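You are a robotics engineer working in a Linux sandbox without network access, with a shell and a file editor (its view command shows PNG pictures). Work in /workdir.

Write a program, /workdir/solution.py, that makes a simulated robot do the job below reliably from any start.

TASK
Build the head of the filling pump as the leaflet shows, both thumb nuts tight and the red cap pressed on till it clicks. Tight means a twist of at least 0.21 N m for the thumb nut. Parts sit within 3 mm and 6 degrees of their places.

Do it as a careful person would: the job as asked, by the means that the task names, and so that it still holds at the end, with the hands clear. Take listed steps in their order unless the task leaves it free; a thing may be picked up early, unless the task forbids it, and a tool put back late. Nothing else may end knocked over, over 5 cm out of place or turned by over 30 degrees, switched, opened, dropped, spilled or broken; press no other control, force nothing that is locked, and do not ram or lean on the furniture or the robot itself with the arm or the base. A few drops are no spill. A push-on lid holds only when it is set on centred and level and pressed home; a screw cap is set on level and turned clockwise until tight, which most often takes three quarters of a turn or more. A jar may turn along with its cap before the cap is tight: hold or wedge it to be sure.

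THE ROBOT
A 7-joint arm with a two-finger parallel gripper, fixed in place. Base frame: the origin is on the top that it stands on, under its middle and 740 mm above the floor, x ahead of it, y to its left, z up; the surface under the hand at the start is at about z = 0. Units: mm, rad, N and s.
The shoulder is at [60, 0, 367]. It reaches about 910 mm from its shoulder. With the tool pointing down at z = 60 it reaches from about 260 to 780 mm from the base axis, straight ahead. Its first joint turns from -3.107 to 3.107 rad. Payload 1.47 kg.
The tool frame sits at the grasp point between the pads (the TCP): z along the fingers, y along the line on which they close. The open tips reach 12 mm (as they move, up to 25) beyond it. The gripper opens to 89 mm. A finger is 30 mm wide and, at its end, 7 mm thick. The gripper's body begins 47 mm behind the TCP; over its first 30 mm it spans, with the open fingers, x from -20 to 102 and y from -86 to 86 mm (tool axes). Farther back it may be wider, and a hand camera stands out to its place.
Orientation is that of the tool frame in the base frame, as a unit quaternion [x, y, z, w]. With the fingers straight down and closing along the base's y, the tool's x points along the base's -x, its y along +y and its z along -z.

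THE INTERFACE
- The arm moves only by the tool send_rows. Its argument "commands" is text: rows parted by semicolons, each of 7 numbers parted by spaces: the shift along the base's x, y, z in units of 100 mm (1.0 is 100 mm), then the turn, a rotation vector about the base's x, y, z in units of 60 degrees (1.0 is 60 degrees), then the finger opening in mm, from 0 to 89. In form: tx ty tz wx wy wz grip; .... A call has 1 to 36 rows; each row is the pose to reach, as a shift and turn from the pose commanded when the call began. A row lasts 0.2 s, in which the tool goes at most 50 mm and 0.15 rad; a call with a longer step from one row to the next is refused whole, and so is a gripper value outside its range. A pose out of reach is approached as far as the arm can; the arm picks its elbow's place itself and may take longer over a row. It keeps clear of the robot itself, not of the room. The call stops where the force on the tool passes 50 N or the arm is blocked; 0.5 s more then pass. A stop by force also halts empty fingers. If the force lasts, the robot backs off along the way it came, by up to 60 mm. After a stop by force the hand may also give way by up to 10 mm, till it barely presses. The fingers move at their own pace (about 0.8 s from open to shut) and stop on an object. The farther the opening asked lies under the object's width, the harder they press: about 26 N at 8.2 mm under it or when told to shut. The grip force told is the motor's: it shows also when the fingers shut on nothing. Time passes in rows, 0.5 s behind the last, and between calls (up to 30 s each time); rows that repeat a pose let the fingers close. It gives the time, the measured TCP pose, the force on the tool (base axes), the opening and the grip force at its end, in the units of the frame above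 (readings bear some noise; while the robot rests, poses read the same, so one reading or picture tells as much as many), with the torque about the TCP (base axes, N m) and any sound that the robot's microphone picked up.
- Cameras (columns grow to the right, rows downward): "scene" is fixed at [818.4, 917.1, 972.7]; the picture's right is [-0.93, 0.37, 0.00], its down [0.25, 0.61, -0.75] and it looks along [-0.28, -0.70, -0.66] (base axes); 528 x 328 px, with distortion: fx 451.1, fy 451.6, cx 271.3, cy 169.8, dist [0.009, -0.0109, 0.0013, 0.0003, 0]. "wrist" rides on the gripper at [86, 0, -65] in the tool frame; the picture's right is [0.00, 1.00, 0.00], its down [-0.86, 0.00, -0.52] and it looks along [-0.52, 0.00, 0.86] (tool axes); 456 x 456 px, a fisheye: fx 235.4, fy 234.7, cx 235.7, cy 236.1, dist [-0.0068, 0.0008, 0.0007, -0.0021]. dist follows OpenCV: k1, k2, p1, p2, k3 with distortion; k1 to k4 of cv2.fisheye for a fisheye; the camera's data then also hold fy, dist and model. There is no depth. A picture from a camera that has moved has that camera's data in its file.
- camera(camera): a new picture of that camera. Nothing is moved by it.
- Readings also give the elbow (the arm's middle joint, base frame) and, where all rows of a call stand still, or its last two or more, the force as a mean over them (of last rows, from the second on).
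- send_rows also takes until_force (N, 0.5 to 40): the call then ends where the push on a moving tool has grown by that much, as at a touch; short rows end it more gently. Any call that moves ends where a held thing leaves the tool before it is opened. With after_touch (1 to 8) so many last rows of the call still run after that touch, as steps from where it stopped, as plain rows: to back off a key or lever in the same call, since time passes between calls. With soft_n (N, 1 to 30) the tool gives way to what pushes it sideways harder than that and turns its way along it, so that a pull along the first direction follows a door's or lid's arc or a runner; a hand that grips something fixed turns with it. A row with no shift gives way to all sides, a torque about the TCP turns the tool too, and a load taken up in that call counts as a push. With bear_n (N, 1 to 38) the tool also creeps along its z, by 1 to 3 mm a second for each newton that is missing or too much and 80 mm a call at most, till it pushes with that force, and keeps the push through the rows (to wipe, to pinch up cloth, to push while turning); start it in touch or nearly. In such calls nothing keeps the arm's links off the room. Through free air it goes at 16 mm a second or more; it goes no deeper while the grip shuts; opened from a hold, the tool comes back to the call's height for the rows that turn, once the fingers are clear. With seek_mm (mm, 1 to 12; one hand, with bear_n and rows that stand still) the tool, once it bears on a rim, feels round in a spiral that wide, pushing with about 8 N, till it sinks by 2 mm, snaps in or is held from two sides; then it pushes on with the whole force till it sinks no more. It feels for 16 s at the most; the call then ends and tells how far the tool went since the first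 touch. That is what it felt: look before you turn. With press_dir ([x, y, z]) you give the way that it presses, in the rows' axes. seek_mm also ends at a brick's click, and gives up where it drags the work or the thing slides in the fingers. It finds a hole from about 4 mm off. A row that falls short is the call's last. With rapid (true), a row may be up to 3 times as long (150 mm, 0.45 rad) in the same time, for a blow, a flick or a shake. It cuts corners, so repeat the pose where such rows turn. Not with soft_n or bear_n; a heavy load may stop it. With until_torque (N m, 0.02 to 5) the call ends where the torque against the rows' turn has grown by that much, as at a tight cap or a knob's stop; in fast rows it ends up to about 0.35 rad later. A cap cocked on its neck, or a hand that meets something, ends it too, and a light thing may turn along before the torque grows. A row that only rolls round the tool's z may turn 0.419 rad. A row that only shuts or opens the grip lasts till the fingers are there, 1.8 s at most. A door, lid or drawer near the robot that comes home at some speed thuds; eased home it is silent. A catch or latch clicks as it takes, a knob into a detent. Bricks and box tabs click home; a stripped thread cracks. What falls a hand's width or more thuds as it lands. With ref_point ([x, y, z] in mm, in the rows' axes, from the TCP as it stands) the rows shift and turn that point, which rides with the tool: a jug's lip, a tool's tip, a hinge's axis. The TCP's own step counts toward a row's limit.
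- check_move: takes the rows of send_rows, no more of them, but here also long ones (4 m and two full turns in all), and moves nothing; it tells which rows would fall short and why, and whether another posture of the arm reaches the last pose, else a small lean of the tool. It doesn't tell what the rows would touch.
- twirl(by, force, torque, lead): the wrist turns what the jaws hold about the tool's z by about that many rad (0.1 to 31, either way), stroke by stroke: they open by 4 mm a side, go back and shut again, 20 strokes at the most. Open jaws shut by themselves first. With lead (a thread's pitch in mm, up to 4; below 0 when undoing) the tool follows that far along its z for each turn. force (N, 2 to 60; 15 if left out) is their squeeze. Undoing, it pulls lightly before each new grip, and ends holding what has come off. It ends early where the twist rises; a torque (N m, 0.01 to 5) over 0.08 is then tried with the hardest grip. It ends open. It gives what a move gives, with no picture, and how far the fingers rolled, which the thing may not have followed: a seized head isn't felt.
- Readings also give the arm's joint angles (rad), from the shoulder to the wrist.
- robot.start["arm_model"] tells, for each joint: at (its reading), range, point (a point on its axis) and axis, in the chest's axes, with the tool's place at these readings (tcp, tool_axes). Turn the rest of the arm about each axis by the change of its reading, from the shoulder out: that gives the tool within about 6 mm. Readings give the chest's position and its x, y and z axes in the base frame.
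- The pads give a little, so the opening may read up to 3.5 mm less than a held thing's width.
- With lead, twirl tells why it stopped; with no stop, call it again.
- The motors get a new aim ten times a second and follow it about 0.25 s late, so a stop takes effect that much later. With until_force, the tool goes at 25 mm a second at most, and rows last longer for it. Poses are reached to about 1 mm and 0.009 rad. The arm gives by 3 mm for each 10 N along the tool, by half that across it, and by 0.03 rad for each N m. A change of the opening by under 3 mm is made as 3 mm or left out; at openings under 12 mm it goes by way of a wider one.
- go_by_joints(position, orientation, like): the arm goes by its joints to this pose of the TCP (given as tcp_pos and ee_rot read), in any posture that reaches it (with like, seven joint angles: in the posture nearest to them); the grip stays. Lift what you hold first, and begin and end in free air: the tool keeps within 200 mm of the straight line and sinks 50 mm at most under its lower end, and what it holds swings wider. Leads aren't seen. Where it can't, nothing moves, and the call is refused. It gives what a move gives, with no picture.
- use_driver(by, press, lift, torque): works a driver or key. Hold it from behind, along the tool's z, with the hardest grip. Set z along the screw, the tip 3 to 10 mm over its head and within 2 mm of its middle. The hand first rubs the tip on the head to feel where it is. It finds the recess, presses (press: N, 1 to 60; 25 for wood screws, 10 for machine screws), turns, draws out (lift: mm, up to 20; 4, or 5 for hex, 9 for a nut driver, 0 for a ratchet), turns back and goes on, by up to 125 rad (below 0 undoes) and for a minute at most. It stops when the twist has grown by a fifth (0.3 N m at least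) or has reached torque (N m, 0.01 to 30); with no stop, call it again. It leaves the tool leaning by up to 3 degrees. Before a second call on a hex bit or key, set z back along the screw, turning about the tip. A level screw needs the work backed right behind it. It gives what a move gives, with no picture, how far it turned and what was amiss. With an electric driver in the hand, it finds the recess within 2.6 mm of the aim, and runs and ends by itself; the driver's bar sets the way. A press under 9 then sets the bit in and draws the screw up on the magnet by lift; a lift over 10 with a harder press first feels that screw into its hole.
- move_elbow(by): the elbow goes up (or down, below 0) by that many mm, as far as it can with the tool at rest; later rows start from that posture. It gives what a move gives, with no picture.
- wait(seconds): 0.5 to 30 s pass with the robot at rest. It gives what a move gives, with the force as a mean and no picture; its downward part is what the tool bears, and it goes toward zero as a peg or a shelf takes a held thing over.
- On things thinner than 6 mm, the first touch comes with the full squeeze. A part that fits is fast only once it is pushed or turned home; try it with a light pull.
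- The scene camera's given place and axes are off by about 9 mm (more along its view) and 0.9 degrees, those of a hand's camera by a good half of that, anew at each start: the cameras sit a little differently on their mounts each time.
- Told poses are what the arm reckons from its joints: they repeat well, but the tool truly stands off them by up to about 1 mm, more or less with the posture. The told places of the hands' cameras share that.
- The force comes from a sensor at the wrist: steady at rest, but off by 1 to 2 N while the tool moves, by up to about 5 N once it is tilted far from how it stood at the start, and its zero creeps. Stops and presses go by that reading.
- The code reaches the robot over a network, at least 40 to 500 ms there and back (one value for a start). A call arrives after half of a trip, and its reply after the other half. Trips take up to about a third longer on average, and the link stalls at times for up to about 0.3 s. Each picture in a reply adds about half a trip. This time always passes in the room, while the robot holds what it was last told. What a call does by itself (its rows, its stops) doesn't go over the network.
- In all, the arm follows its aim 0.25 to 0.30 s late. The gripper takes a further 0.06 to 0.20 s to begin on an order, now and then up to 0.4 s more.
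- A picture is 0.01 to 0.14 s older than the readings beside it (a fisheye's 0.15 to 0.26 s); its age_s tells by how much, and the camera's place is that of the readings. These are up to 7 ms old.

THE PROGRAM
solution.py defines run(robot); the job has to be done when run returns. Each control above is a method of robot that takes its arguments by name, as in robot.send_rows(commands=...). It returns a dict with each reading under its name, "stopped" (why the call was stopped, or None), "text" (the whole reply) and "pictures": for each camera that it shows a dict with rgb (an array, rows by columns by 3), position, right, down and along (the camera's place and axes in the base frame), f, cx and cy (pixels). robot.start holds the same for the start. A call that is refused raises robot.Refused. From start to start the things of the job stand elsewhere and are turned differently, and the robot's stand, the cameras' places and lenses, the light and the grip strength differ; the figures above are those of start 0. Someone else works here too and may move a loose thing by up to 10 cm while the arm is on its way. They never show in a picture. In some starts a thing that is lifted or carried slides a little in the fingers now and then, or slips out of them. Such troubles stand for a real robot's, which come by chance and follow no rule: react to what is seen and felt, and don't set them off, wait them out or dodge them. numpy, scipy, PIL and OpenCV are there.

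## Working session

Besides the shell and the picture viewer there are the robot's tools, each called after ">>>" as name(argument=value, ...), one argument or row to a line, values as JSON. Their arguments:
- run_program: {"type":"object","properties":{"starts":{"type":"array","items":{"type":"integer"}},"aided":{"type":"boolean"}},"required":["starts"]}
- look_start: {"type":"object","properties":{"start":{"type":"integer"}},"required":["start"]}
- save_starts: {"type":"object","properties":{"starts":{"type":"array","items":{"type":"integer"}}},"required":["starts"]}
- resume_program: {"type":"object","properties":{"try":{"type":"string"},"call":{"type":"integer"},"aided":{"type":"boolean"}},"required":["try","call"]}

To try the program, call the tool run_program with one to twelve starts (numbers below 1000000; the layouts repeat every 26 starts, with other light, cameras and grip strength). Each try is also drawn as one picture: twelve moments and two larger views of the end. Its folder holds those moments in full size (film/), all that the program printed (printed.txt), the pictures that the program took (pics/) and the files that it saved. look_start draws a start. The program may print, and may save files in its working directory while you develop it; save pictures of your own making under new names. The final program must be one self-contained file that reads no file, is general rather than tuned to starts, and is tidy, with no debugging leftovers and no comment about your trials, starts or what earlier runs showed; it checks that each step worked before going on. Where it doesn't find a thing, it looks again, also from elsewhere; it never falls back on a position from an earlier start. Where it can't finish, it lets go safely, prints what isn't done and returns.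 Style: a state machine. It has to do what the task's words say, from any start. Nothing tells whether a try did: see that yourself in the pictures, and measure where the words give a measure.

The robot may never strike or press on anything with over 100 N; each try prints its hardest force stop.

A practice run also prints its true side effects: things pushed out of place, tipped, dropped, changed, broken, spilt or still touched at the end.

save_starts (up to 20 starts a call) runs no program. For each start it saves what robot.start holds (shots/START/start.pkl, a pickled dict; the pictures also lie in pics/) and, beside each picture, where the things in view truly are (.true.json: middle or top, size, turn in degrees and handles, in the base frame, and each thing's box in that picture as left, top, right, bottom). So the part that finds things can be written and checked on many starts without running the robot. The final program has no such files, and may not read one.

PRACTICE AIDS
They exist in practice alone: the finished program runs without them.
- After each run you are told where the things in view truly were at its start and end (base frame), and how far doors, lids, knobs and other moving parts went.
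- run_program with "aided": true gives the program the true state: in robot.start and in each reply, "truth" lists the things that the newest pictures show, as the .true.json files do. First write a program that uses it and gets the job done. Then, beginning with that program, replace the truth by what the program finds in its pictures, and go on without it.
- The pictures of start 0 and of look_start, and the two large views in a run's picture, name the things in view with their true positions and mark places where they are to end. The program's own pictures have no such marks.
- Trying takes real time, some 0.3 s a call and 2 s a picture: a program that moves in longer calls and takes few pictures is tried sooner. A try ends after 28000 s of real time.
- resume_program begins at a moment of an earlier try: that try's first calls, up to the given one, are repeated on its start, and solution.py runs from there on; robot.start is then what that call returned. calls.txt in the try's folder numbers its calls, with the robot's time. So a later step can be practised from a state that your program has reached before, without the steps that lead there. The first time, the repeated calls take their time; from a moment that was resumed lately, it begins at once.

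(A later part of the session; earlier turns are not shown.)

>>> run_program(
  starts=[176,177,178,179,180,181,182,183,184,185,186,187],
  aided=true,
)

```text
start 176: the program ran to its end; ended at 1736 s after 758 calls; force stops 0; side effects: none; picture: runs/031_start176/film.png
truly, at the start (base frame, mm): roller pin middle [311.0, 304.0, 26.0], turned -83.0 degrees; pump roller middle [507.0, 247.0, 11.0], turned 44.0 degrees; roller pin middle [316.0, 264.0, 26.0], turned -83.0 degrees; pump roller middle [390.0, 432.0, 11.0], turned -107.0 degrees; roller pin middle [321.0, 224.0, 26.0], turned -83.0 degrees; pump roller middle [245.0, 360.0, 11.0], turned -50.0 degrees; rotor star middle [321.0, 532.0, 9.0], turned -62.0 degrees; curved track middle [242.0, -129.0, 29.0], turned -76.0 degrees; tube guide middle [424.0, 180.0, 21.0], turned -152.0 degrees; pump cover middle [425.0, -198.0, 10.0], turned 75.0 degrees; thumb nut middle [385.0, -420.0, 8.0], turned -85.0 degrees; thumb nut middle [541.0, -347.0, 8.0], turned 25.0 degrees; shaft cap middle [462.0, -338.0, 10.0], turned 11.0 degrees; leaflet middle [644.0, 50.0, 133.0], turned -90.0 degrees
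truly, at the end (base frame, mm): pump roller middle [368.0, 73.0, 97.0], turned -1.0 degrees; roller pin middle [368.0, 73.0, 97.0], turned 57.0 degrees; pump roller middle [330.0, 50.0, 97.0], turned 178.0 degrees; roller pin middle [368.0, 27.0, 97.0], turned -170.0 degrees; pump roller middle [369.0, 27.0, 97.0], turned 176.0 degrees; rotor star middle [358.0, 56.0, 117.0], turned 150.0 degrees; curved track middle [378.0, 49.0, 99.0], turned -90.0 degrees; tube guide middle [291.0, 49.0, 91.0], turned -90.0 degrees; pump cover middle [356.0, 50.0, 138.0], turned 90.0 degrees; thumb nut middle [355.0, 116.0, 142.0], turned -82.0 degrees; thumb nut middle [355.0, -16.0, 142.0], turned 79.0 degrees; shaft cap middle [355.0, 50.0, 146.0], turned 149.0 degrees; leaflet middle [644.0, 50.0, 133.0], turned -90.0 degrees; pin block middle [316.0, 264.0, 8.0], turned -83.0 degrees
758 1736 The pump head is built. | real 2714 cpu 315 | setbacks 11

start 177: the program ran to its end; ended at 2179 s after 853 calls; force stops 0; side effects: none; picture: runs/031_start177/film.png
truly, at the start (base frame, mm): roller pin middle [609.0, 109.0, 26.0], turned -127.0 degrees; pump roller middle [644.0, 57.0, 11.0], turned 135.0 degrees; roller pin middle [585.0, 77.0, 26.0], turned -127.0 degrees; pump roller middle [424.0, 124.0, 11.0], turned -60.0 degrees; roller pin middle [561.0, 45.0, 26.0], turned -127.0 degrees; pump roller middle [620.0, 8.0, 11.0], turned -179.0 degrees; rotor star middle [534.0, -76.0, 9.0], turned 104.0 degrees; curved track middle [136.0, -161.0, 29.0], turned -112.0 degrees; tube guide middle [503.0, 207.0, 21.0], turned -139.0 degrees; pump cover middle [280.0, -235.0, 10.0], turned 55.0 degrees; thumb nut middle [223.0, 34.0, 8.0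], turned -47.0 degrees; thumb nut middle [119.0, -345.0, 8.0], turned -158.0 degrees; shaft cap middle [32.0, -373.0, 10.0], turned -146.0 degrees; pin block middle [585.0, 77.0, 8.0], turned -127.0 degrees; leaflet middle [587.0, -252.0, 133.0], turned -134.0 degrees
truly, at the end (base frame, mm): roller pin middle [418.0, -32.0, 97.0], turned -121.0 degrees; pump roller middle [418.0, -32.0, 97.0], turned -77.0 degrees; pump roller middle [386.0, -64.0, 97.0], turned 135.0 degrees; pump roller middle [374.0, -20.0, 97.0], turned -89.0 degrees; rotor star middle [399.0, -37.0, 117.0], turned 105.0 degrees; curved track middle [409.0, -55.0, 99.0], turned -135.0 degrees; tube guide middle [347.0, 7.0, 91.0], turned 45.0 degrees; pump cover middle [392.0, -38.0, 138.0], turned -135.0 degrees; thumb nut middle [346.0, -85.0, 142.0], turned 174.0 degrees; thumb nut middle [439.0, 8.0, 142.0], turned -99.0 degrees; shaft cap middle [392.0, -39.0, 146.0], turned -84.0 degrees; leaflet middle [587.0, -252.0, 133.0], turned -134.0 degrees; pin block middle [585.0, 76.0, 8.0], turned -127.0 degrees
853 2178 The pump head is built. | real 3209 cpu 377 | setbacks 10

start 178: the program ran to its end; ended at 1464 s after 659 calls; force stops 0; side effects: none; picture: runs/031_start178/film.png
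truly, at the start (base frame, mm): roller pin middle [740.0, 139.0, 26.0], turned -135.0 degrees; pump roller middle [756.0, 71.0, 11.0], turned -158.0 degrees; roller pin middle [712.0, 111.0, 26.0], turned -135.0 degrees; pump roller middle [667.0, -4.0, 11.0], turned -62.0 degrees; roller pin middle [684.0, 83.0, 26.0], turned -135.0 degrees; pump roller middle [651.0, 298.0, 11.0], turned -111.0 degrees; rotor star middle [696.0, 215.0, 9.0], turned 70.0 degrees; curved track middle [308.0, -28.0, 29.0], turned -124.0 degrees; tube guide middle [613.0, 174.0, 21.0], turned 159.0 degrees; pump cover middle [414.0, -192.0, 10.0], turned -120.0 degrees; thumb nut middle [305.0, -428.0, 8.0], turned -18.0 degrees; thumb nut middle [274.0, -275.0, 8.0], turned 120.0 degrees; shaft cap middle [461.0, -325.0, 10.0], turned -66.0 degrees
truly, at the end (base frame, mm): roller pin middle [524.0, 3.0, 97.0], turned -134.0 degrees; pump roller middle [492.0, -29.0, 97.0], turned 81.0 degrees; pump roller middle [524.0, 4.0, 97.0], turned -32.0 degrees; roller pin middle [492.0, -28.0, 97.0], turned 104.0 degrees; pump roller middle [479.0, 15.0, 97.0], turned -6.0 degrees; rotor star middle [505.0, -1.0, 117.0], turned 105.0 degrees; curved track middle [515.0, -19.0, 99.0], turned -136.0 degrees; tube guide middle [454.0, 42.0, 91.0], turned 45.0 degrees; pump cover middle [499.0, -3.0, 138.0], turned 45.0 degrees; thumb nut middle [452.0, -50.0, 142.0], turned 15.0 degrees; thumb nut middle [545.0, 43.0, 142.0], turned 135.0 degrees; shaft cap middle [499.0, -3.0, 146.0], turned -46.0 degrees; leaflet middle [730.0, -190.0, 133.0], turned -137.0 degrees; pin block middle [712.0, 111.0, 8.0], turned -135.0 degrees
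659 1464 The pump head is built. | real 2350 cpu 204 | setbacks 11

start 179: the program ran to its end; ended at 1189 s after 553 calls; force stops 0; side effects: none; picture: runs/031_start179/film.png
truly, at the start (base frame, mm): roller pin middle [351.0, 328.0, 26.0], turned -42.0 degrees; pump roller middle [80.0, 494.0, 11.0], turned 72.0 degrees; roller pin middle [380.0, 301.0, 26.0], turned -42.0 degrees; pump roller middle [450.0, 19.0, 11.0], turned -54.0 degrees; roller pin middle [410.0, 274.0, 26.0], turned -42.0 degrees; pump roller middle [216.0, 253.0, 11.0], turned 146.0 degrees; rotor star middle [90.0, 373.0, 9.0], turned -2.0 degrees; curved track middle [484.0, -155.0, 29.0], turned -77.0 degrees; tube guide middle [365.0, 527.0, 21.0], turned -65.0 degrees; pump cover middle [596.0, -16.0, 10.0], turned -30.0 degrees; thumb nut middle [372.0, -39.0, 8.0], turned 84.0 degrees; thumb nut middle [724.0, -222.0, 8.0], turned 97.0 degrees; shaft cap middle [766.0, -157.0, 10.0], turned -53.0 degrees; pin block middle [380.0, 301.0, 8.0], turned -42.0 degrees
truly, at the end (base frame, mm): pump roller middle [339.0, 127.0, 97.0], turned -152.0 degrees; pump roller middle [383.0, 139.0, 97.0], turned 25.0 degrees; rotor star middle [355.0, 152.0, 117.0], turned -165.0 degrees; curved track middle [373.0, 162.0, 99.0], turned -45.0 degrees; tube guide middle [133.0, 99.0, 9.0], turned 141.0 degrees; pump cover middle [596.0, -16.0, 10.0], turned -30.0 degrees; thumb nut middle [372.0, -39.0, 8.0], turned 84.0 degrees; thumb nut middle [724.0, -222.0, 8.0], turned 97.0 degrees; shaft cap middle [766.0, -157.0, 10.0], turned -53.0 degrees
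553 1189 Not done, still to be fitted: tube guide, cover, thumb nut, thumb nut, red cap | real 2079 cpu 386 | setbacks 4

start 180: the program ran to its end; ended at 615 s after 262 calls; force stops 7, the hardest at 75 N; side effects: pump pin block tipped; picture: runs/031_start180/film.png
truly, at the start (base frame, mm): roller pin middle [360.0, 232.0, 26.0], turned -116.0 degrees; pump roller middle [257.0, 306.0, 11.0], turned 175.0 degrees; roller pin middle [342.0, 196.0, 26.0], turned -116.0 degrees; pump roller middle [532.0, 291.0, 11.0], turned 45.0 degrees; roller pin middle [324.0, 160.0, 26.0], turned -116.0 degrees; pump roller middle [427.0, 103.0, 11.0], turned -129.0 degrees; rotor star middle [439.0, 343.0, 9.0], turned -137.0 degrees; curved track middle [177.0, -253.0, 29.0], turned -90.0 degrees; tube guide middle [188.0, 75.0, 21.0], turned -62.0 degrees; pump cover middle [412.0, -334.0, 10.0], turned -105.0 degrees; thumb nut middle [309.0, -514.0, 8.0], turned 177.0 degrees; thumb nut middle [586.0, -426.0, 8.0], turned -44.0 degrees; shaft cap middle [337.0, -469.0, 10.0], turned 173.0 degrees; pin block middle [342.0, 196.0, 8.0], turned -116.0 degrees; leaflet middle [647.0, 11.0, 133.0], turned -92.0 degrees
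truly, at the end (base frame, mm): roller pin middle [268.0, 273.0, 5.0], turned -121.0 degrees; pump roller middle [257.0, 306.0, 11.0], turned 175.0 degrees; roller pin middle [290.0, 205.0, 5.0], turned 75.0 degrees; pump roller middle [532.0, 291.0, 11.0], turned 45.0 degrees; roller pin middle [329.0, -50.0, 97.0], turned -135.0 degrees; pump roller middle [427.0, 103.0, 11.0], turned -129.0 degrees; rotor star middle [439.0, 343.0, 9.0], turned -137.0 degrees; curved track middle [177.0, -253.0, 29.0], turned -90.0 degrees; tube guide middle [188.0, 75.0, 21.0], turned -62.0 degrees; pump cover middle [412.0, -334.0, 10.0], turned -105.0 degrees; thumb nut middle [309.0, -514.0, 8.0], turned 177.0 degrees; thumb nut middle [586.0, -426.0, 8.0], turned -44.0 degrees; shaft cap middle [337.0, -469.0, 10.0], turned 173.0 degrees; pin block middle [322.0, 205.0, 18.0], turned -103.0 degrees; leaflet middle [647.0, 11.0, 133.0], turned -92.0 degrees
262  614 Not done, still to be fitted: roller pin, roller pin, roller, roller, roller, rotor star, curved track, tube guide, cover, thumb nut, thumb nut, red cap | real 1132 cpu 201 | setbacks 22

start 181: the program ran to its end; ended at 1026 s after 463 calls; force stops 0; side effects: none; picture: runs/031_start181/film.png
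truly, at the start (base frame, mm): roller pin middle [673.0, 59.0, 26.0], turned -99.0 degrees; pump roller middle [429.0, 73.0, 11.0], turned -179.0 degrees; roller pin middle [667.0, 20.0, 26.0], turned -99.0 degrees; pump roller middle [768.0, 119.0, 11.0], turned 30.0 degrees; roller pin middle [661.0, -20.0, 26.0], turned -99.0 degrees; pump roller middle [709.0, 369.0, 11.0], turned 6.0 degrees; rotor star middle [401.0, 208.0, 9.0], turned -10.0 degrees; curved track middle [305.0, -111.0, 29.0], turned 68.0 degrees; tube guide middle [595.0, 303.0, 21.0], turned 49.0 degrees; pump cover middle [376.0, -245.0, 10.0], turned -137.0 degrees; thumb nut middle [126.0, -342.0, 8.0], turned 86.0 degrees; thumb nut middle [169.0, -207.0, 8.0], turned -114.0 degrees; shaft cap middle [281.0, -384.0, 10.0], turned 8.0 degrees; leaflet middle [695.0, -240.0, 133.0], turned -135.0 degrees
truly, at the end (base frame, mm): roller pin middle [491.0, 31.0, 80.0], turned 79.0 degrees; pump roller middle [637.0, 167.0, 11.0], turned 60.0 degrees; roller pin middle [480.0, 15.0, 97.0], turned 30.0 degrees; pump roller middle [768.0, 119.0, 11.0], turned 30.0 degrees; roller pin middle [491.0, -29.0, 97.0], turned 165.0 degrees; pump roller middle [709.0, 369.0, 11.0], turned 6.0 degrees; rotor star middle [401.0, 208.0, 9.0], turned -10.0 degrees; curved track middle [305.0, -111.0, 29.0], turned 68.0 degrees; tube guide middle [595.0, 303.0, 21.0], turned 49.0 degrees; pump cover middle [376.0, -245.0, 10.0], turned -137.0 degrees; thumb nut middle [126.0, -342.0, 8.0], turned 86.0 degrees; thumb nut middle [169.0, -207.0, 8.0], turned -114.0 degrees; shaft cap middle [281.0, -384.0, 10.0], turned 8.0 degrees; leaflet middle [695.0, -240.0, 133.0], turned -135.0 degrees
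463 1026 Not done, still to be fitted: roller pin, roller, roller, roller, rotor star, curved track, tube guide, cover, thumb nut, thumb nut, red cap | real 1745 cpu 315 | setbacks 6

start 182: the program ran to its end; ended at 1437 s after 734 calls; force stops 0; side effects: none; picture: runs/031_start182/film.png
truly, at the start (base frame, mm): roller pin middle [639.0, 125.0, 26.0], turned -137.0 degrees; pump roller middle [570.0, -76.0, 11.0], turned 112.0 degrees; roller pin middle [610.0, 98.0, 26.0], turned -137.0 degrees; pump roller middle [539.0, 162.0, 11.0], turned 110.0 degrees; roller pin middle [581.0, 71.0, 26.0], turned -137.0 degrees; pump roller middle [556.0, -15.0, 11.0], turned 116.0 degrees; rotor star middle [750.0, 127.0, 9.0], turned -67.0 degrees; curved track middle [104.0, -412.0, 29.0], turned 148.0 degrees; tube guide middle [546.0, 346.0, 21.0], turned -102.0 degrees; pump cover middle [216.0, -177.0, 10.0], turned -123.0 degrees; thumb nut middle [364.0, -270.0, 8.0], turned -100.0 degrees; thumb nut middle [461.0, -116.0, 8.0], turned 168.0 degrees; shaft cap middle [375.0, -431.0, 10.0], turned -14.0 degrees
truly, at the end (base frame, mm): pump roller middle [409.0, 15.0, 97.0], turned -130.0 degrees; pump roller middle [453.0, 3.0, 97.0], turned -169.0 degrees; rotor star middle [427.0, -11.0, 117.0], turned -14.0 degrees; curved track middle [444.0, -20.0, 99.0], turned -135.0 degrees; tube guide middle [382.0, 42.0, 91.0], turned 45.0 degrees; pump cover middle [281.0, -245.0, 10.0], turned -124.0 degrees; thumb nut middle [364.0, -270.0, 8.0], turned -100.0 degrees; thumb nut middle [302.0, 179.0, 8.0], turned -102.0 degrees; shaft cap middle [375.0, -431.0, 10.0], turned -14.0 degrees
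734 1437 Not done, still to be fitted: cover, thumb nut, thumb nut, red cap | real 2257 cpu 322 | setbacks 21

start 183: the program ran to its end; ended at 1355 s after 651 calls; force stops 0; side effects: none; picture: runs/031_start183/film.png
truly, at the start (base frame, mm): roller pin middle [525.0, 98.0, 26.0], turned -165.0 degrees; pump roller middle [691.0, 171.0, 11.0], turned 49.0 degrees; roller pin middle [486.0, 87.0, 26.0], turned -165.0 degrees; pump roller middle [674.0, 19.0, 11.0], turned -67.0 degrees; roller pin middle [448.0, 77.0, 26.0], turned -165.0 degrees; pump roller middle [762.0, 38.0, 11.0], turned -67.0 degrees; rotor star middle [827.0, 84.0, 9.0], turned -151.0 degrees; curved track middle [164.0, -284.0, 29.0], turned -131.0 degrees; tube guide middle [552.0, -89.0, 21.0], turned 62.0 degrees; pump cover middle [266.0, -349.0, 10.0], turned -134.0 degrees; thumb nut middle [168.0, -98.0, 8.0], turned 136.0 degrees; thumb nut middle [16.0, -230.0, 8.0], turned 39.0 degrees; shaft cap middle [74.0, -420.0, 10.0], turned -114.0 degrees; leaflet middle [600.0, -308.0, 133.0], turned -137.0 degrees
truly, at the end (base frame, mm): rotor star middle [388.0, -105.0, 117.0], turned -134.0 degrees; curved track middle [409.0, -125.0, 99.0], turned 45.0 degrees; tube guide middle [348.0, -64.0, 91.0], turned 44.0 degrees; pump cover middle [384.0, -100.0, 153.0], turned 45.0 degrees; thumb nut middle [168.0, -98.0, 8.0], turned 136.0 degrees; thumb nut middle [16.0, -230.0, 8.0], turned 39.0 degrees; shaft cap middle [74.0, -420.0, 10.0], turned -114.0 degrees
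651 1355 Not done, still to be fitted: cover, thumb nut, thumb nut, red cap | real 2226 cpu 329 | setbacks 13

start 184: the program ran to its end; ended at 1233 s after 479 calls; force stops 0; side effects: none; picture: runs/031_start184/film.png
truly, at the start (base frame, mm): roller pin middle [541.0, 80.0, 26.0], turned -131.0 degrees; pump roller middle [436.0, -154.0, 11.0], turned 51.0 degrees; roller pin middle [515.0, 50.0, 26.0], turned -131.0 degrees; pump roller middle [467.0, 85.0, 11.0], turned -129.0 degrees; roller pin middle [489.0, 20.0, 26.0], turned -131.0 degrees; pump roller middle [631.0, 110.0, 11.0], turned 101.0 degrees; rotor star middle [706.0, 68.0, 9.0], turned 81.0 degrees; curved track middle [178.0, -210.0, 29.0], turned -132.0 degrees; tube guide middle [683.0, 227.0, 21.0], turned 130.0 degrees; pump cover middle [244.0, -308.0, 10.0], turned -133.0 degrees; thumb nut middle [-2.0, -161.0, 8.0], turned -142.0 degrees; thumb nut middle [362.0, -213.0, 8.0], turned -25.0 degrees; shaft cap middle [186.0, -437.0, 10.0], turned 4.0 degrees
truly, at the end (base frame, mm): roller pin middle [350.0, -100.0, 97.0], turned 120.0 degrees; pump roller middle [383.0, -67.0, 97.0], turned 111.0 degrees; pump roller middle [350.0, -100.0, 97.0], turned 140.0 degrees; pump roller middle [338.0, -56.0, 97.0], turned -139.0 degrees; rotor star middle [364.0, -72.0, 117.0], turned 104.0 degrees; curved track middle [374.0, -89.0, 99.0], turned -135.0 degrees; tube guide middle [312.0, -29.0, 91.0], turned 45.0 degrees; pump cover middle [358.0, -74.0, 138.0], turned -135.0 degrees; thumb nut middle [404.0, -28.0, 142.0], turned -69.0 degrees; thumb nut middle [310.0, -121.0, 142.0], turned 8.0 degrees; shaft cap middle [357.0, -74.0, 146.0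], turned 47.0 degrees; leaflet middle [507.0, -305.0, 133.0], turned -136.0 degrees; pin block middle [515.0, 50.0, 8.0], turned -131.0 degrees
479 1233 The pump head is built. | real 1957 cpu 167 | setbacks 3

start 185: the program ran to its end; ended at 1357 s after 680 calls; force stops 0; side effects: none; picture: runs/031_start185/film.png
truly, at the start (base frame, mm): roller pin middle [431.0, 608.0, 26.0], turned -105.0 degrees; pump roller middle [535.0, 682.0, 11.0], turned 102.0 degrees; roller pin middle [421.0, 570.0, 26.0], turned -105.0 degrees; pump roller middle [472.0, 299.0, 11.0], turned -155.0 degrees; roller pin middle [411.0, 531.0, 26.0], turned -105.0 degrees; pump roller middle [246.0, 347.0, 11.0], turned 114.0 degrees; rotor star middle [243.0, 686.0, 9.0], turned -87.0 degrees; curved track middle [168.0, 307.0, 29.0], turned -81.0 degrees; tube guide middle [460.0, 728.0, 21.0], turned -40.0 degrees; pump cover middle [550.0, 53.0, 10.0], turned -14.0 degrees; thumb nut middle [205.0, -138.0, 8.0], turned -2.0 degrees; thumb nut middle [373.0, -131.0, 8.0], turned 0.0 degrees; shaft cap middle [298.0, 53.0, 10.0], turned -160.0 degrees
truly, at the end (base frame, mm): pump roller middle [675.0, 611.0, 11.0], turned 103.0 degrees; pump roller middle [330.0, 350.0, 97.0], turned -170.0 degrees; pump roller middle [368.0, 327.0, 97.0], turned -150.0 degrees; rotor star middle [243.0, 686.0, 9.0], turned -87.0 degrees; curved track middle [168.0, 307.0, 29.0], turned -81.0 degrees; tube guide middle [460.0, 728.0, 21.0], turned -40.0 degrees; pump cover middle [550.0, 53.0, 10.0], turned -14.0 degrees; thumb nut middle [205.0, -138.0, 8.0], turned -2.0 degrees; thumb nut middle [373.0, -131.0, 8.0], turned 0.0 degrees; shaft cap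 middle [298.0, 53.0, 10.0], turned -160.0 degrees
680 1357 Not done, still to be fitted: roller, rotor star, curved track, tube guide, cover, thumb nut, thumb nut, red cap | real 2125 cpu 305 | setbacks 5

start 186: the program ran to its end; ended at 1326 s after 473 calls; force stops 0; side effects: none; picture: runs/031_start186/film.png
truly, at the start (base frame, mm): roller pin middle [612.0, 278.0, 26.0], turned -124.0 degrees; pump roller middle [534.0, 382.0, 11.0], turned 103.0 degrees; roller pin middle [590.0, 244.0, 26.0], turned -124.0 degrees; pump roller middle [523.0, -89.0, 11.0], turned -48.0 degrees; roller pin middle [568.0, 211.0, 26.0], turned -124.0 degrees; pump roller middle [518.0, 161.0, 11.0], turned -37.0 degrees; rotor star middle [722.0, 150.0, 9.0], turned -76.0 degrees; curved track middle [188.0, -398.0, 29.0], turned -37.0 degrees; tube guide middle [387.0, 161.0, 21.0], turned 162.0 degrees; pump cover middle [341.0, -107.0, 10.0], turned -42.0 degrees; thumb nut middle [253.0, -328.0, 8.0], turned -151.0 degrees; thumb nut middle [458.0, -172.0, 8.0], turned 124.0 degrees; shaft cap middle [269.0, -204.0, 10.0], turned 91.0 degrees
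truly, at the end (base frame, mm): pump roller middle [445.0, 51.0, 97.0], turned -167.0 degrees; roller pin middle [488.0, 39.0, 97.0], turned -91.0 degrees; pump roller middle [457.0, 7.0, 97.0], turned -108.0 degrees; pump roller middle [489.0, 39.0, 97.0], turned -51.0 degrees; rotor star middle [461.0, 26.0, 117.0], turned -15.0 degrees; curved track middle [480.0, 16.0, 99.0], turned -135.0 degrees; tube guide middle [418.0, 77.0, 91.0], turned -136.0 degrees; pump cover middle [463.0, 33.0, 138.0], turned -135.0 degrees; thumb nut middle [510.0, 79.0, 142.0], turned -100.0 degrees; thumb nut middle [416.0, -15.0, 142.0], turned 162.0 degrees; shaft cap middle [463.0, 32.0, 146.0], turned 118.0 degrees; leaflet middle [718.0, -106.0, 133.0], turned -136.0 degrees; pin block middle [589.0, 243.0, 8.0], turned -124.0 degrees
473 1325 The pump head is built. | real 2016 cpu 136 | setbacks 3

start 187: the program ran to its end; ended at 1617 s after 882 calls; force stops 3, the hardest at 50 N; side effects: none; picture: runs/031_start187/film.png
truly, at the start (base frame, mm): roller pin middle [611.0, 46.0, 26.0], turned -118.0 degrees; pump roller middle [316.0, -5.0, 11.0], turned 150.0 degrees; roller pin middle [592.0, 11.0, 26.0], turned -118.0 degrees; pump roller middle [424.0, 107.0, 11.0], turned -42.0 degrees; pump roller middle [526.0, 53.0, 11.0], turned 33.0 degrees; rotor star middle [759.0, 329.0, 9.0], turned 92.0 degrees; curved track middle [206.0, -141.0, 29.0], turned -171.0 degrees; tube guide middle [709.0, 187.0, 21.0], turned -26.0 degrees; pump cover middle [328.0, -290.0, 10.0], turned -152.0 degrees; thumb nut middle [23.0, -241.0, 8.0], turned -176.0 degrees; thumb nut middle [424.0, -461.0, 8.0], turned -150.0 degrees; shaft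 cap middle [137.0, -311.0, 10.0], turned 158.0 degrees; leaflet middle [700.0, -174.0, 133.0], turned -125.0 degrees
truly, at the end (base frame, mm): pump roller middle [421.0, -100.0, 97.0], turned -91.0 degrees; pump roller middle [409.0, -55.0, 97.0], turned -121.0 degrees; rotor star middle [426.0, -81.0, 117.0], turned -16.0 degrees; curved track middle [445.0, -90.0, 99.0], turned -135.0 degrees; tube guide middle [382.0, -29.0, 91.0], turned -135.0 degrees; pump cover middle [429.0, -75.0, 138.0], turned -135.0 degrees; thumb nut middle [474.0, -27.0, 149.0], turned 120.0 degrees; thumb nut middle [287.0, -299.0, 8.0], turned -105.0 degrees; shaft cap middle [137.0, -311.0, 10.0], turned 158.0 degrees; pin block middle [592.0, 11.0, 8.0], turned -118.0 degrees; leaflet middle [700.0, -174.0, 133.0], turned -125.0 degrees
882 1617 Not done, still to be fitted: thumb nut, thumb nut, red cap | real 2695 cpu 443 | setbacks 23
```

```bash
cd /workdir; ls runs | tail -30; grep -E "DROP|Setback|spot|CRASH|REFUSED|add |== drag|stopped" runs/031_start180/trace.txt | cut -c1-200 | head -120
```

```text
027_start160
027_start161
027_start162
027_start163
028_start155
029_start164
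029_start165
029_start166
029_start167
029_start168
029_start169
029_start170
029_start171
029_start172
029_start173
029_start174
029_start175
030_start141
031_start176
031_start177
031_start178
031_start179
031_start180
031_start181
031_start182
031_start183
031_start184
031_start185
031_start186
031_start187
 19   33    add curved track [177 -253 29] zaxis [0.0 0.0 1.0] b 0.66
 19   33    add roller [426 103 11] zaxis [0.0 0.0 1.0] b 0.63
 19   33    add red cap [338 -469 10] zaxis [0.0 0.0 1.0] b 0.59
 19   33    add roller [256 306 11] zaxis [0.0 0.0 1.0] b 0.58
 19   33    add pin block [342 196 8] zaxis [0.0 0.0 1.0] b 0.57
 19   33    add roller [531 292 11] zaxis [0.0 0.0 1.0] b 0.52
 19   33    add rotor star [441 332 9] zaxis [0.0 0.0 1.0] b 0.47
 19   33    add cover [413 -334 10] zaxis [0.0 0.0 1.0] b 0.47
 19   33    add tube guide [188 75 21] zaxis [0.0 0.0 1.0] b 0.41
 19   33    add thumb nut [310 -514 8] zaxis [0.0 0.0 1.0] b 0.40
 32   90    spot [586 -425 8] sight b nut 0.72 [586 -427 8] l0 off (1, 0) | b nut 0.71 [586 -427 8] l0 off (1, 0) | b nut 0.16 [583 -431 14] l90 off (8, 90)
 32   90    add thumb nut [586 -427 8] zaxis [0.0 0.0 1.0] b 0.51
 45  126    DROP roller pin carry [366 234 200]
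 51  135 Setback: the roller pin slipped out
 60  150    spot [366 234 27] sight r pin 0.48 [366 235 38] l0 off (1, 0) | r pin 0.25 [360 231 26] l0 off (14, 0) | r pin 0.17 [368 244 38] l0 off (9, 0)
 60  150    add roller pin [366 235 38] zaxis [-0.0 -0.0 1.0] b 0.32
 77  191    send_rows until=6 soft_=2 [323.9 -52.0 131.2] F [-0.6 -0.3 0.7] T [0.050 0.010 -0.010] gap 9.9 28.2 stopped in row 6:    
 78  192    send_rows until=6 soft_=2 [323.7 -51.9 130.9] F [-0.5 0.3 -0.4] T [-0.030 -0.010 -0.010] gap 9.9 28.2 stopped in row 2:    
 81  196    send_rows until=4 soft_=2 [323.6 -51.7 122.6] F [-0.6 0.0 0.6] T [0.010 0.010 0.000] gap 9.9 28.0 stopped in row 5:    
 88  208 Setback: things are not where they were
 98  226    spot [366 235 28] sight r pin 0.42 [365 234 38] l0 off (1, 0) | r pin 0.10 [360 231 26] l0 off (14, 0) | r pin -0.02 [458 274 22] l0 off (102, 0)
 98  226    add roller pin [365 234 38] zaxis [-0.0 -0.0 1.0] b 0.28
101  238 Setback: things are not where they were
111  256    spot [365 234 28] sight r pin 0.36 [365 234 38] l0 off (1, 0) | r pin 0.06 [368 244 38] l0 off (9, 0) | r pin 0.04 [360 231 26] l0 off (14, 0)
111  256    add roller pin [365 234 38] zaxis [-0.0 0.0 1.0] b 0.24
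114  268 Setback: things are not where they were
124  285    spot [365 234 28] sight r pin 0.44 [365 234 38] l0 off (1, 0) | r pin 0.17 [360 231 26] l0 off (14, 0) | r pin 0.03 [360 231 26] l0 off (14, 0)
124  285    add roller pin [365 234 38] zaxis [-0.0 -0.0 1.0] b 0.29
127  299 Setback: things are not where they were
137  316    spot [365 234 28] sight r pin 0.61 [342 196 26] l0 off (47, 0) | r pin 0.40 [366 235 38] l0 off (1, 0) | r pin 0.11 [360 232 26] l0 off (14, 0)
137  316    add roller pin [366 235 38] zaxis [0.0 0.0 1.0] b 0.26
140  328 Setback: things are not where they were
150  345    spot [366 235 28] sight r pin 0.47 [366 234 38] l0 off (1, 0) | r pin 0.13 [360 231 26] l0 off (14, 0) | r pin 0.03 [360 231 26] l0 off (14, 0)
150  345    add roller pin [366 234 38] zaxis [0.0 -0.0 1.0] b 0.31
153  356 Setback: things are not where they were
163  374    spot [366 234 28] sight r pin 0.37 [366 235 38] l0 off (1, 0) | r pin 0.11 [360 231 26] l0 off (14, 0) | r pin 0.08 [368 244 38] l0 off (10, 0)
163  374    add roller pin [366 235 38] zaxis [-0.0 -0.0 1.0] b 0.24
166  388 Setback: things are not where they were
176  405    spot [366 235 28] sight r pin 0.34 [366 235 38] l0 off (1, 0) | r pin 0.03 [360 231 26] l0 off (14, 0) | r pin -0.01 [360 231 26] l0 off (14, 0)
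176  405    add roller pin [366 235 38] zaxis [-0.0 0.0 1.0] b 0.23
179  419 Setback: things are not where they were
189  437    spot [366 235 28] sight r pin 0.49 [365 234 38] l0 off (1, 0) | r pin 0.07 [360 231 26] l0 off (14, 0) | r pin 0.00 [360 231 26] l0 off (14, 0)
189  437    add roller pin [365 234 38] zaxis [0.0 0.0 1.0] b 0.33
192  449 Setback: things are not where they were
202  466    spot [365 234 28] sight r pin 0.35 [366 234 38] l0 off (1, 0) | r pin 0.32 [368 243 40] l26 off (8, 26) | r pin 0.11 [360 231 26] l0 off (14, 0)
202  466    add roller pin [366 234 38] zaxis [0.0 0.0 1.0] b 0.24
205  480 Setback: things are not where they were
215  497    spot [366 234 28] sight r pin 0.40 [366 235 38] l0 off (1, 0) | r pin 0.12 [360 231 26] l1 off (14, 1) | r pin 0.09 [368 244 38] l0 off (9, 0)
215  497    add roller pin [366 235 38] zaxis [-0.0 -0.0 1.0] b 0.27
218  512 Setback: things are not where they were
228  530    spot [366 235 28] sight r pin 0.38 [366 235 38] l0 off (1, 0) | r pin 0.04 [360 231 26] l3 off (14, 3) | r pin 0.01 [360 231 26] l3 off (14, 3)
228  530    add roller pin [366 235 38] zaxis [0.0 -0.0 1.0] b 0.26
231  544 Setback: things are not where they were
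241  561    spot [366 235 28] sight r pin 0.38 [365 235 38] l0 off (0, 0) | r pin 0.13 [359 231 26] l9 off (14, 9) | r pin -0.02 [458 275 22] l0 off (103, 0)
241  561    add roller pin [365 235 38] zaxis [-0.0 0.0 1.0] b 0.25
244  578 Setback: things are not where they were
247  582 Setback: things are not where they were
249  587 Setback: the arm stopped on its way the force on the tool passed its limit at 50 N (the readings are from after the stop); the commanded pose is now the measured one
251  591 Setback: the arm stopped on its way the force on the tool passed its limit at 59 N (the readings are from after the stop); the commanded pose is now the measured one
253  594 Setback: the arm stopped on its way the force on the tool passed its limit at 62 N (the readings are from after the stop); the commanded pose is now the measured one
255  598 Setback: the arm stopped on its way the force on the tool passed its limit at 75 N (the readings are from after the stop); the commanded pose is now the measured one
257  602 Setback: the arm stopped on its way the force on the tool passed its limit at 65 N (the readings are from after the stop); the commanded pose is now the measured one
259  607 Setback: the arm stopped on its way the force on the tool passed its limit at 57 N (the readings are from after the stop); the commanded pose is now the measured one
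261  611 Setback: the arm stopped on its way the force on the tool passed its limit at 60 N (the readings are from after the stop); the commanded pose is now the measured one
```

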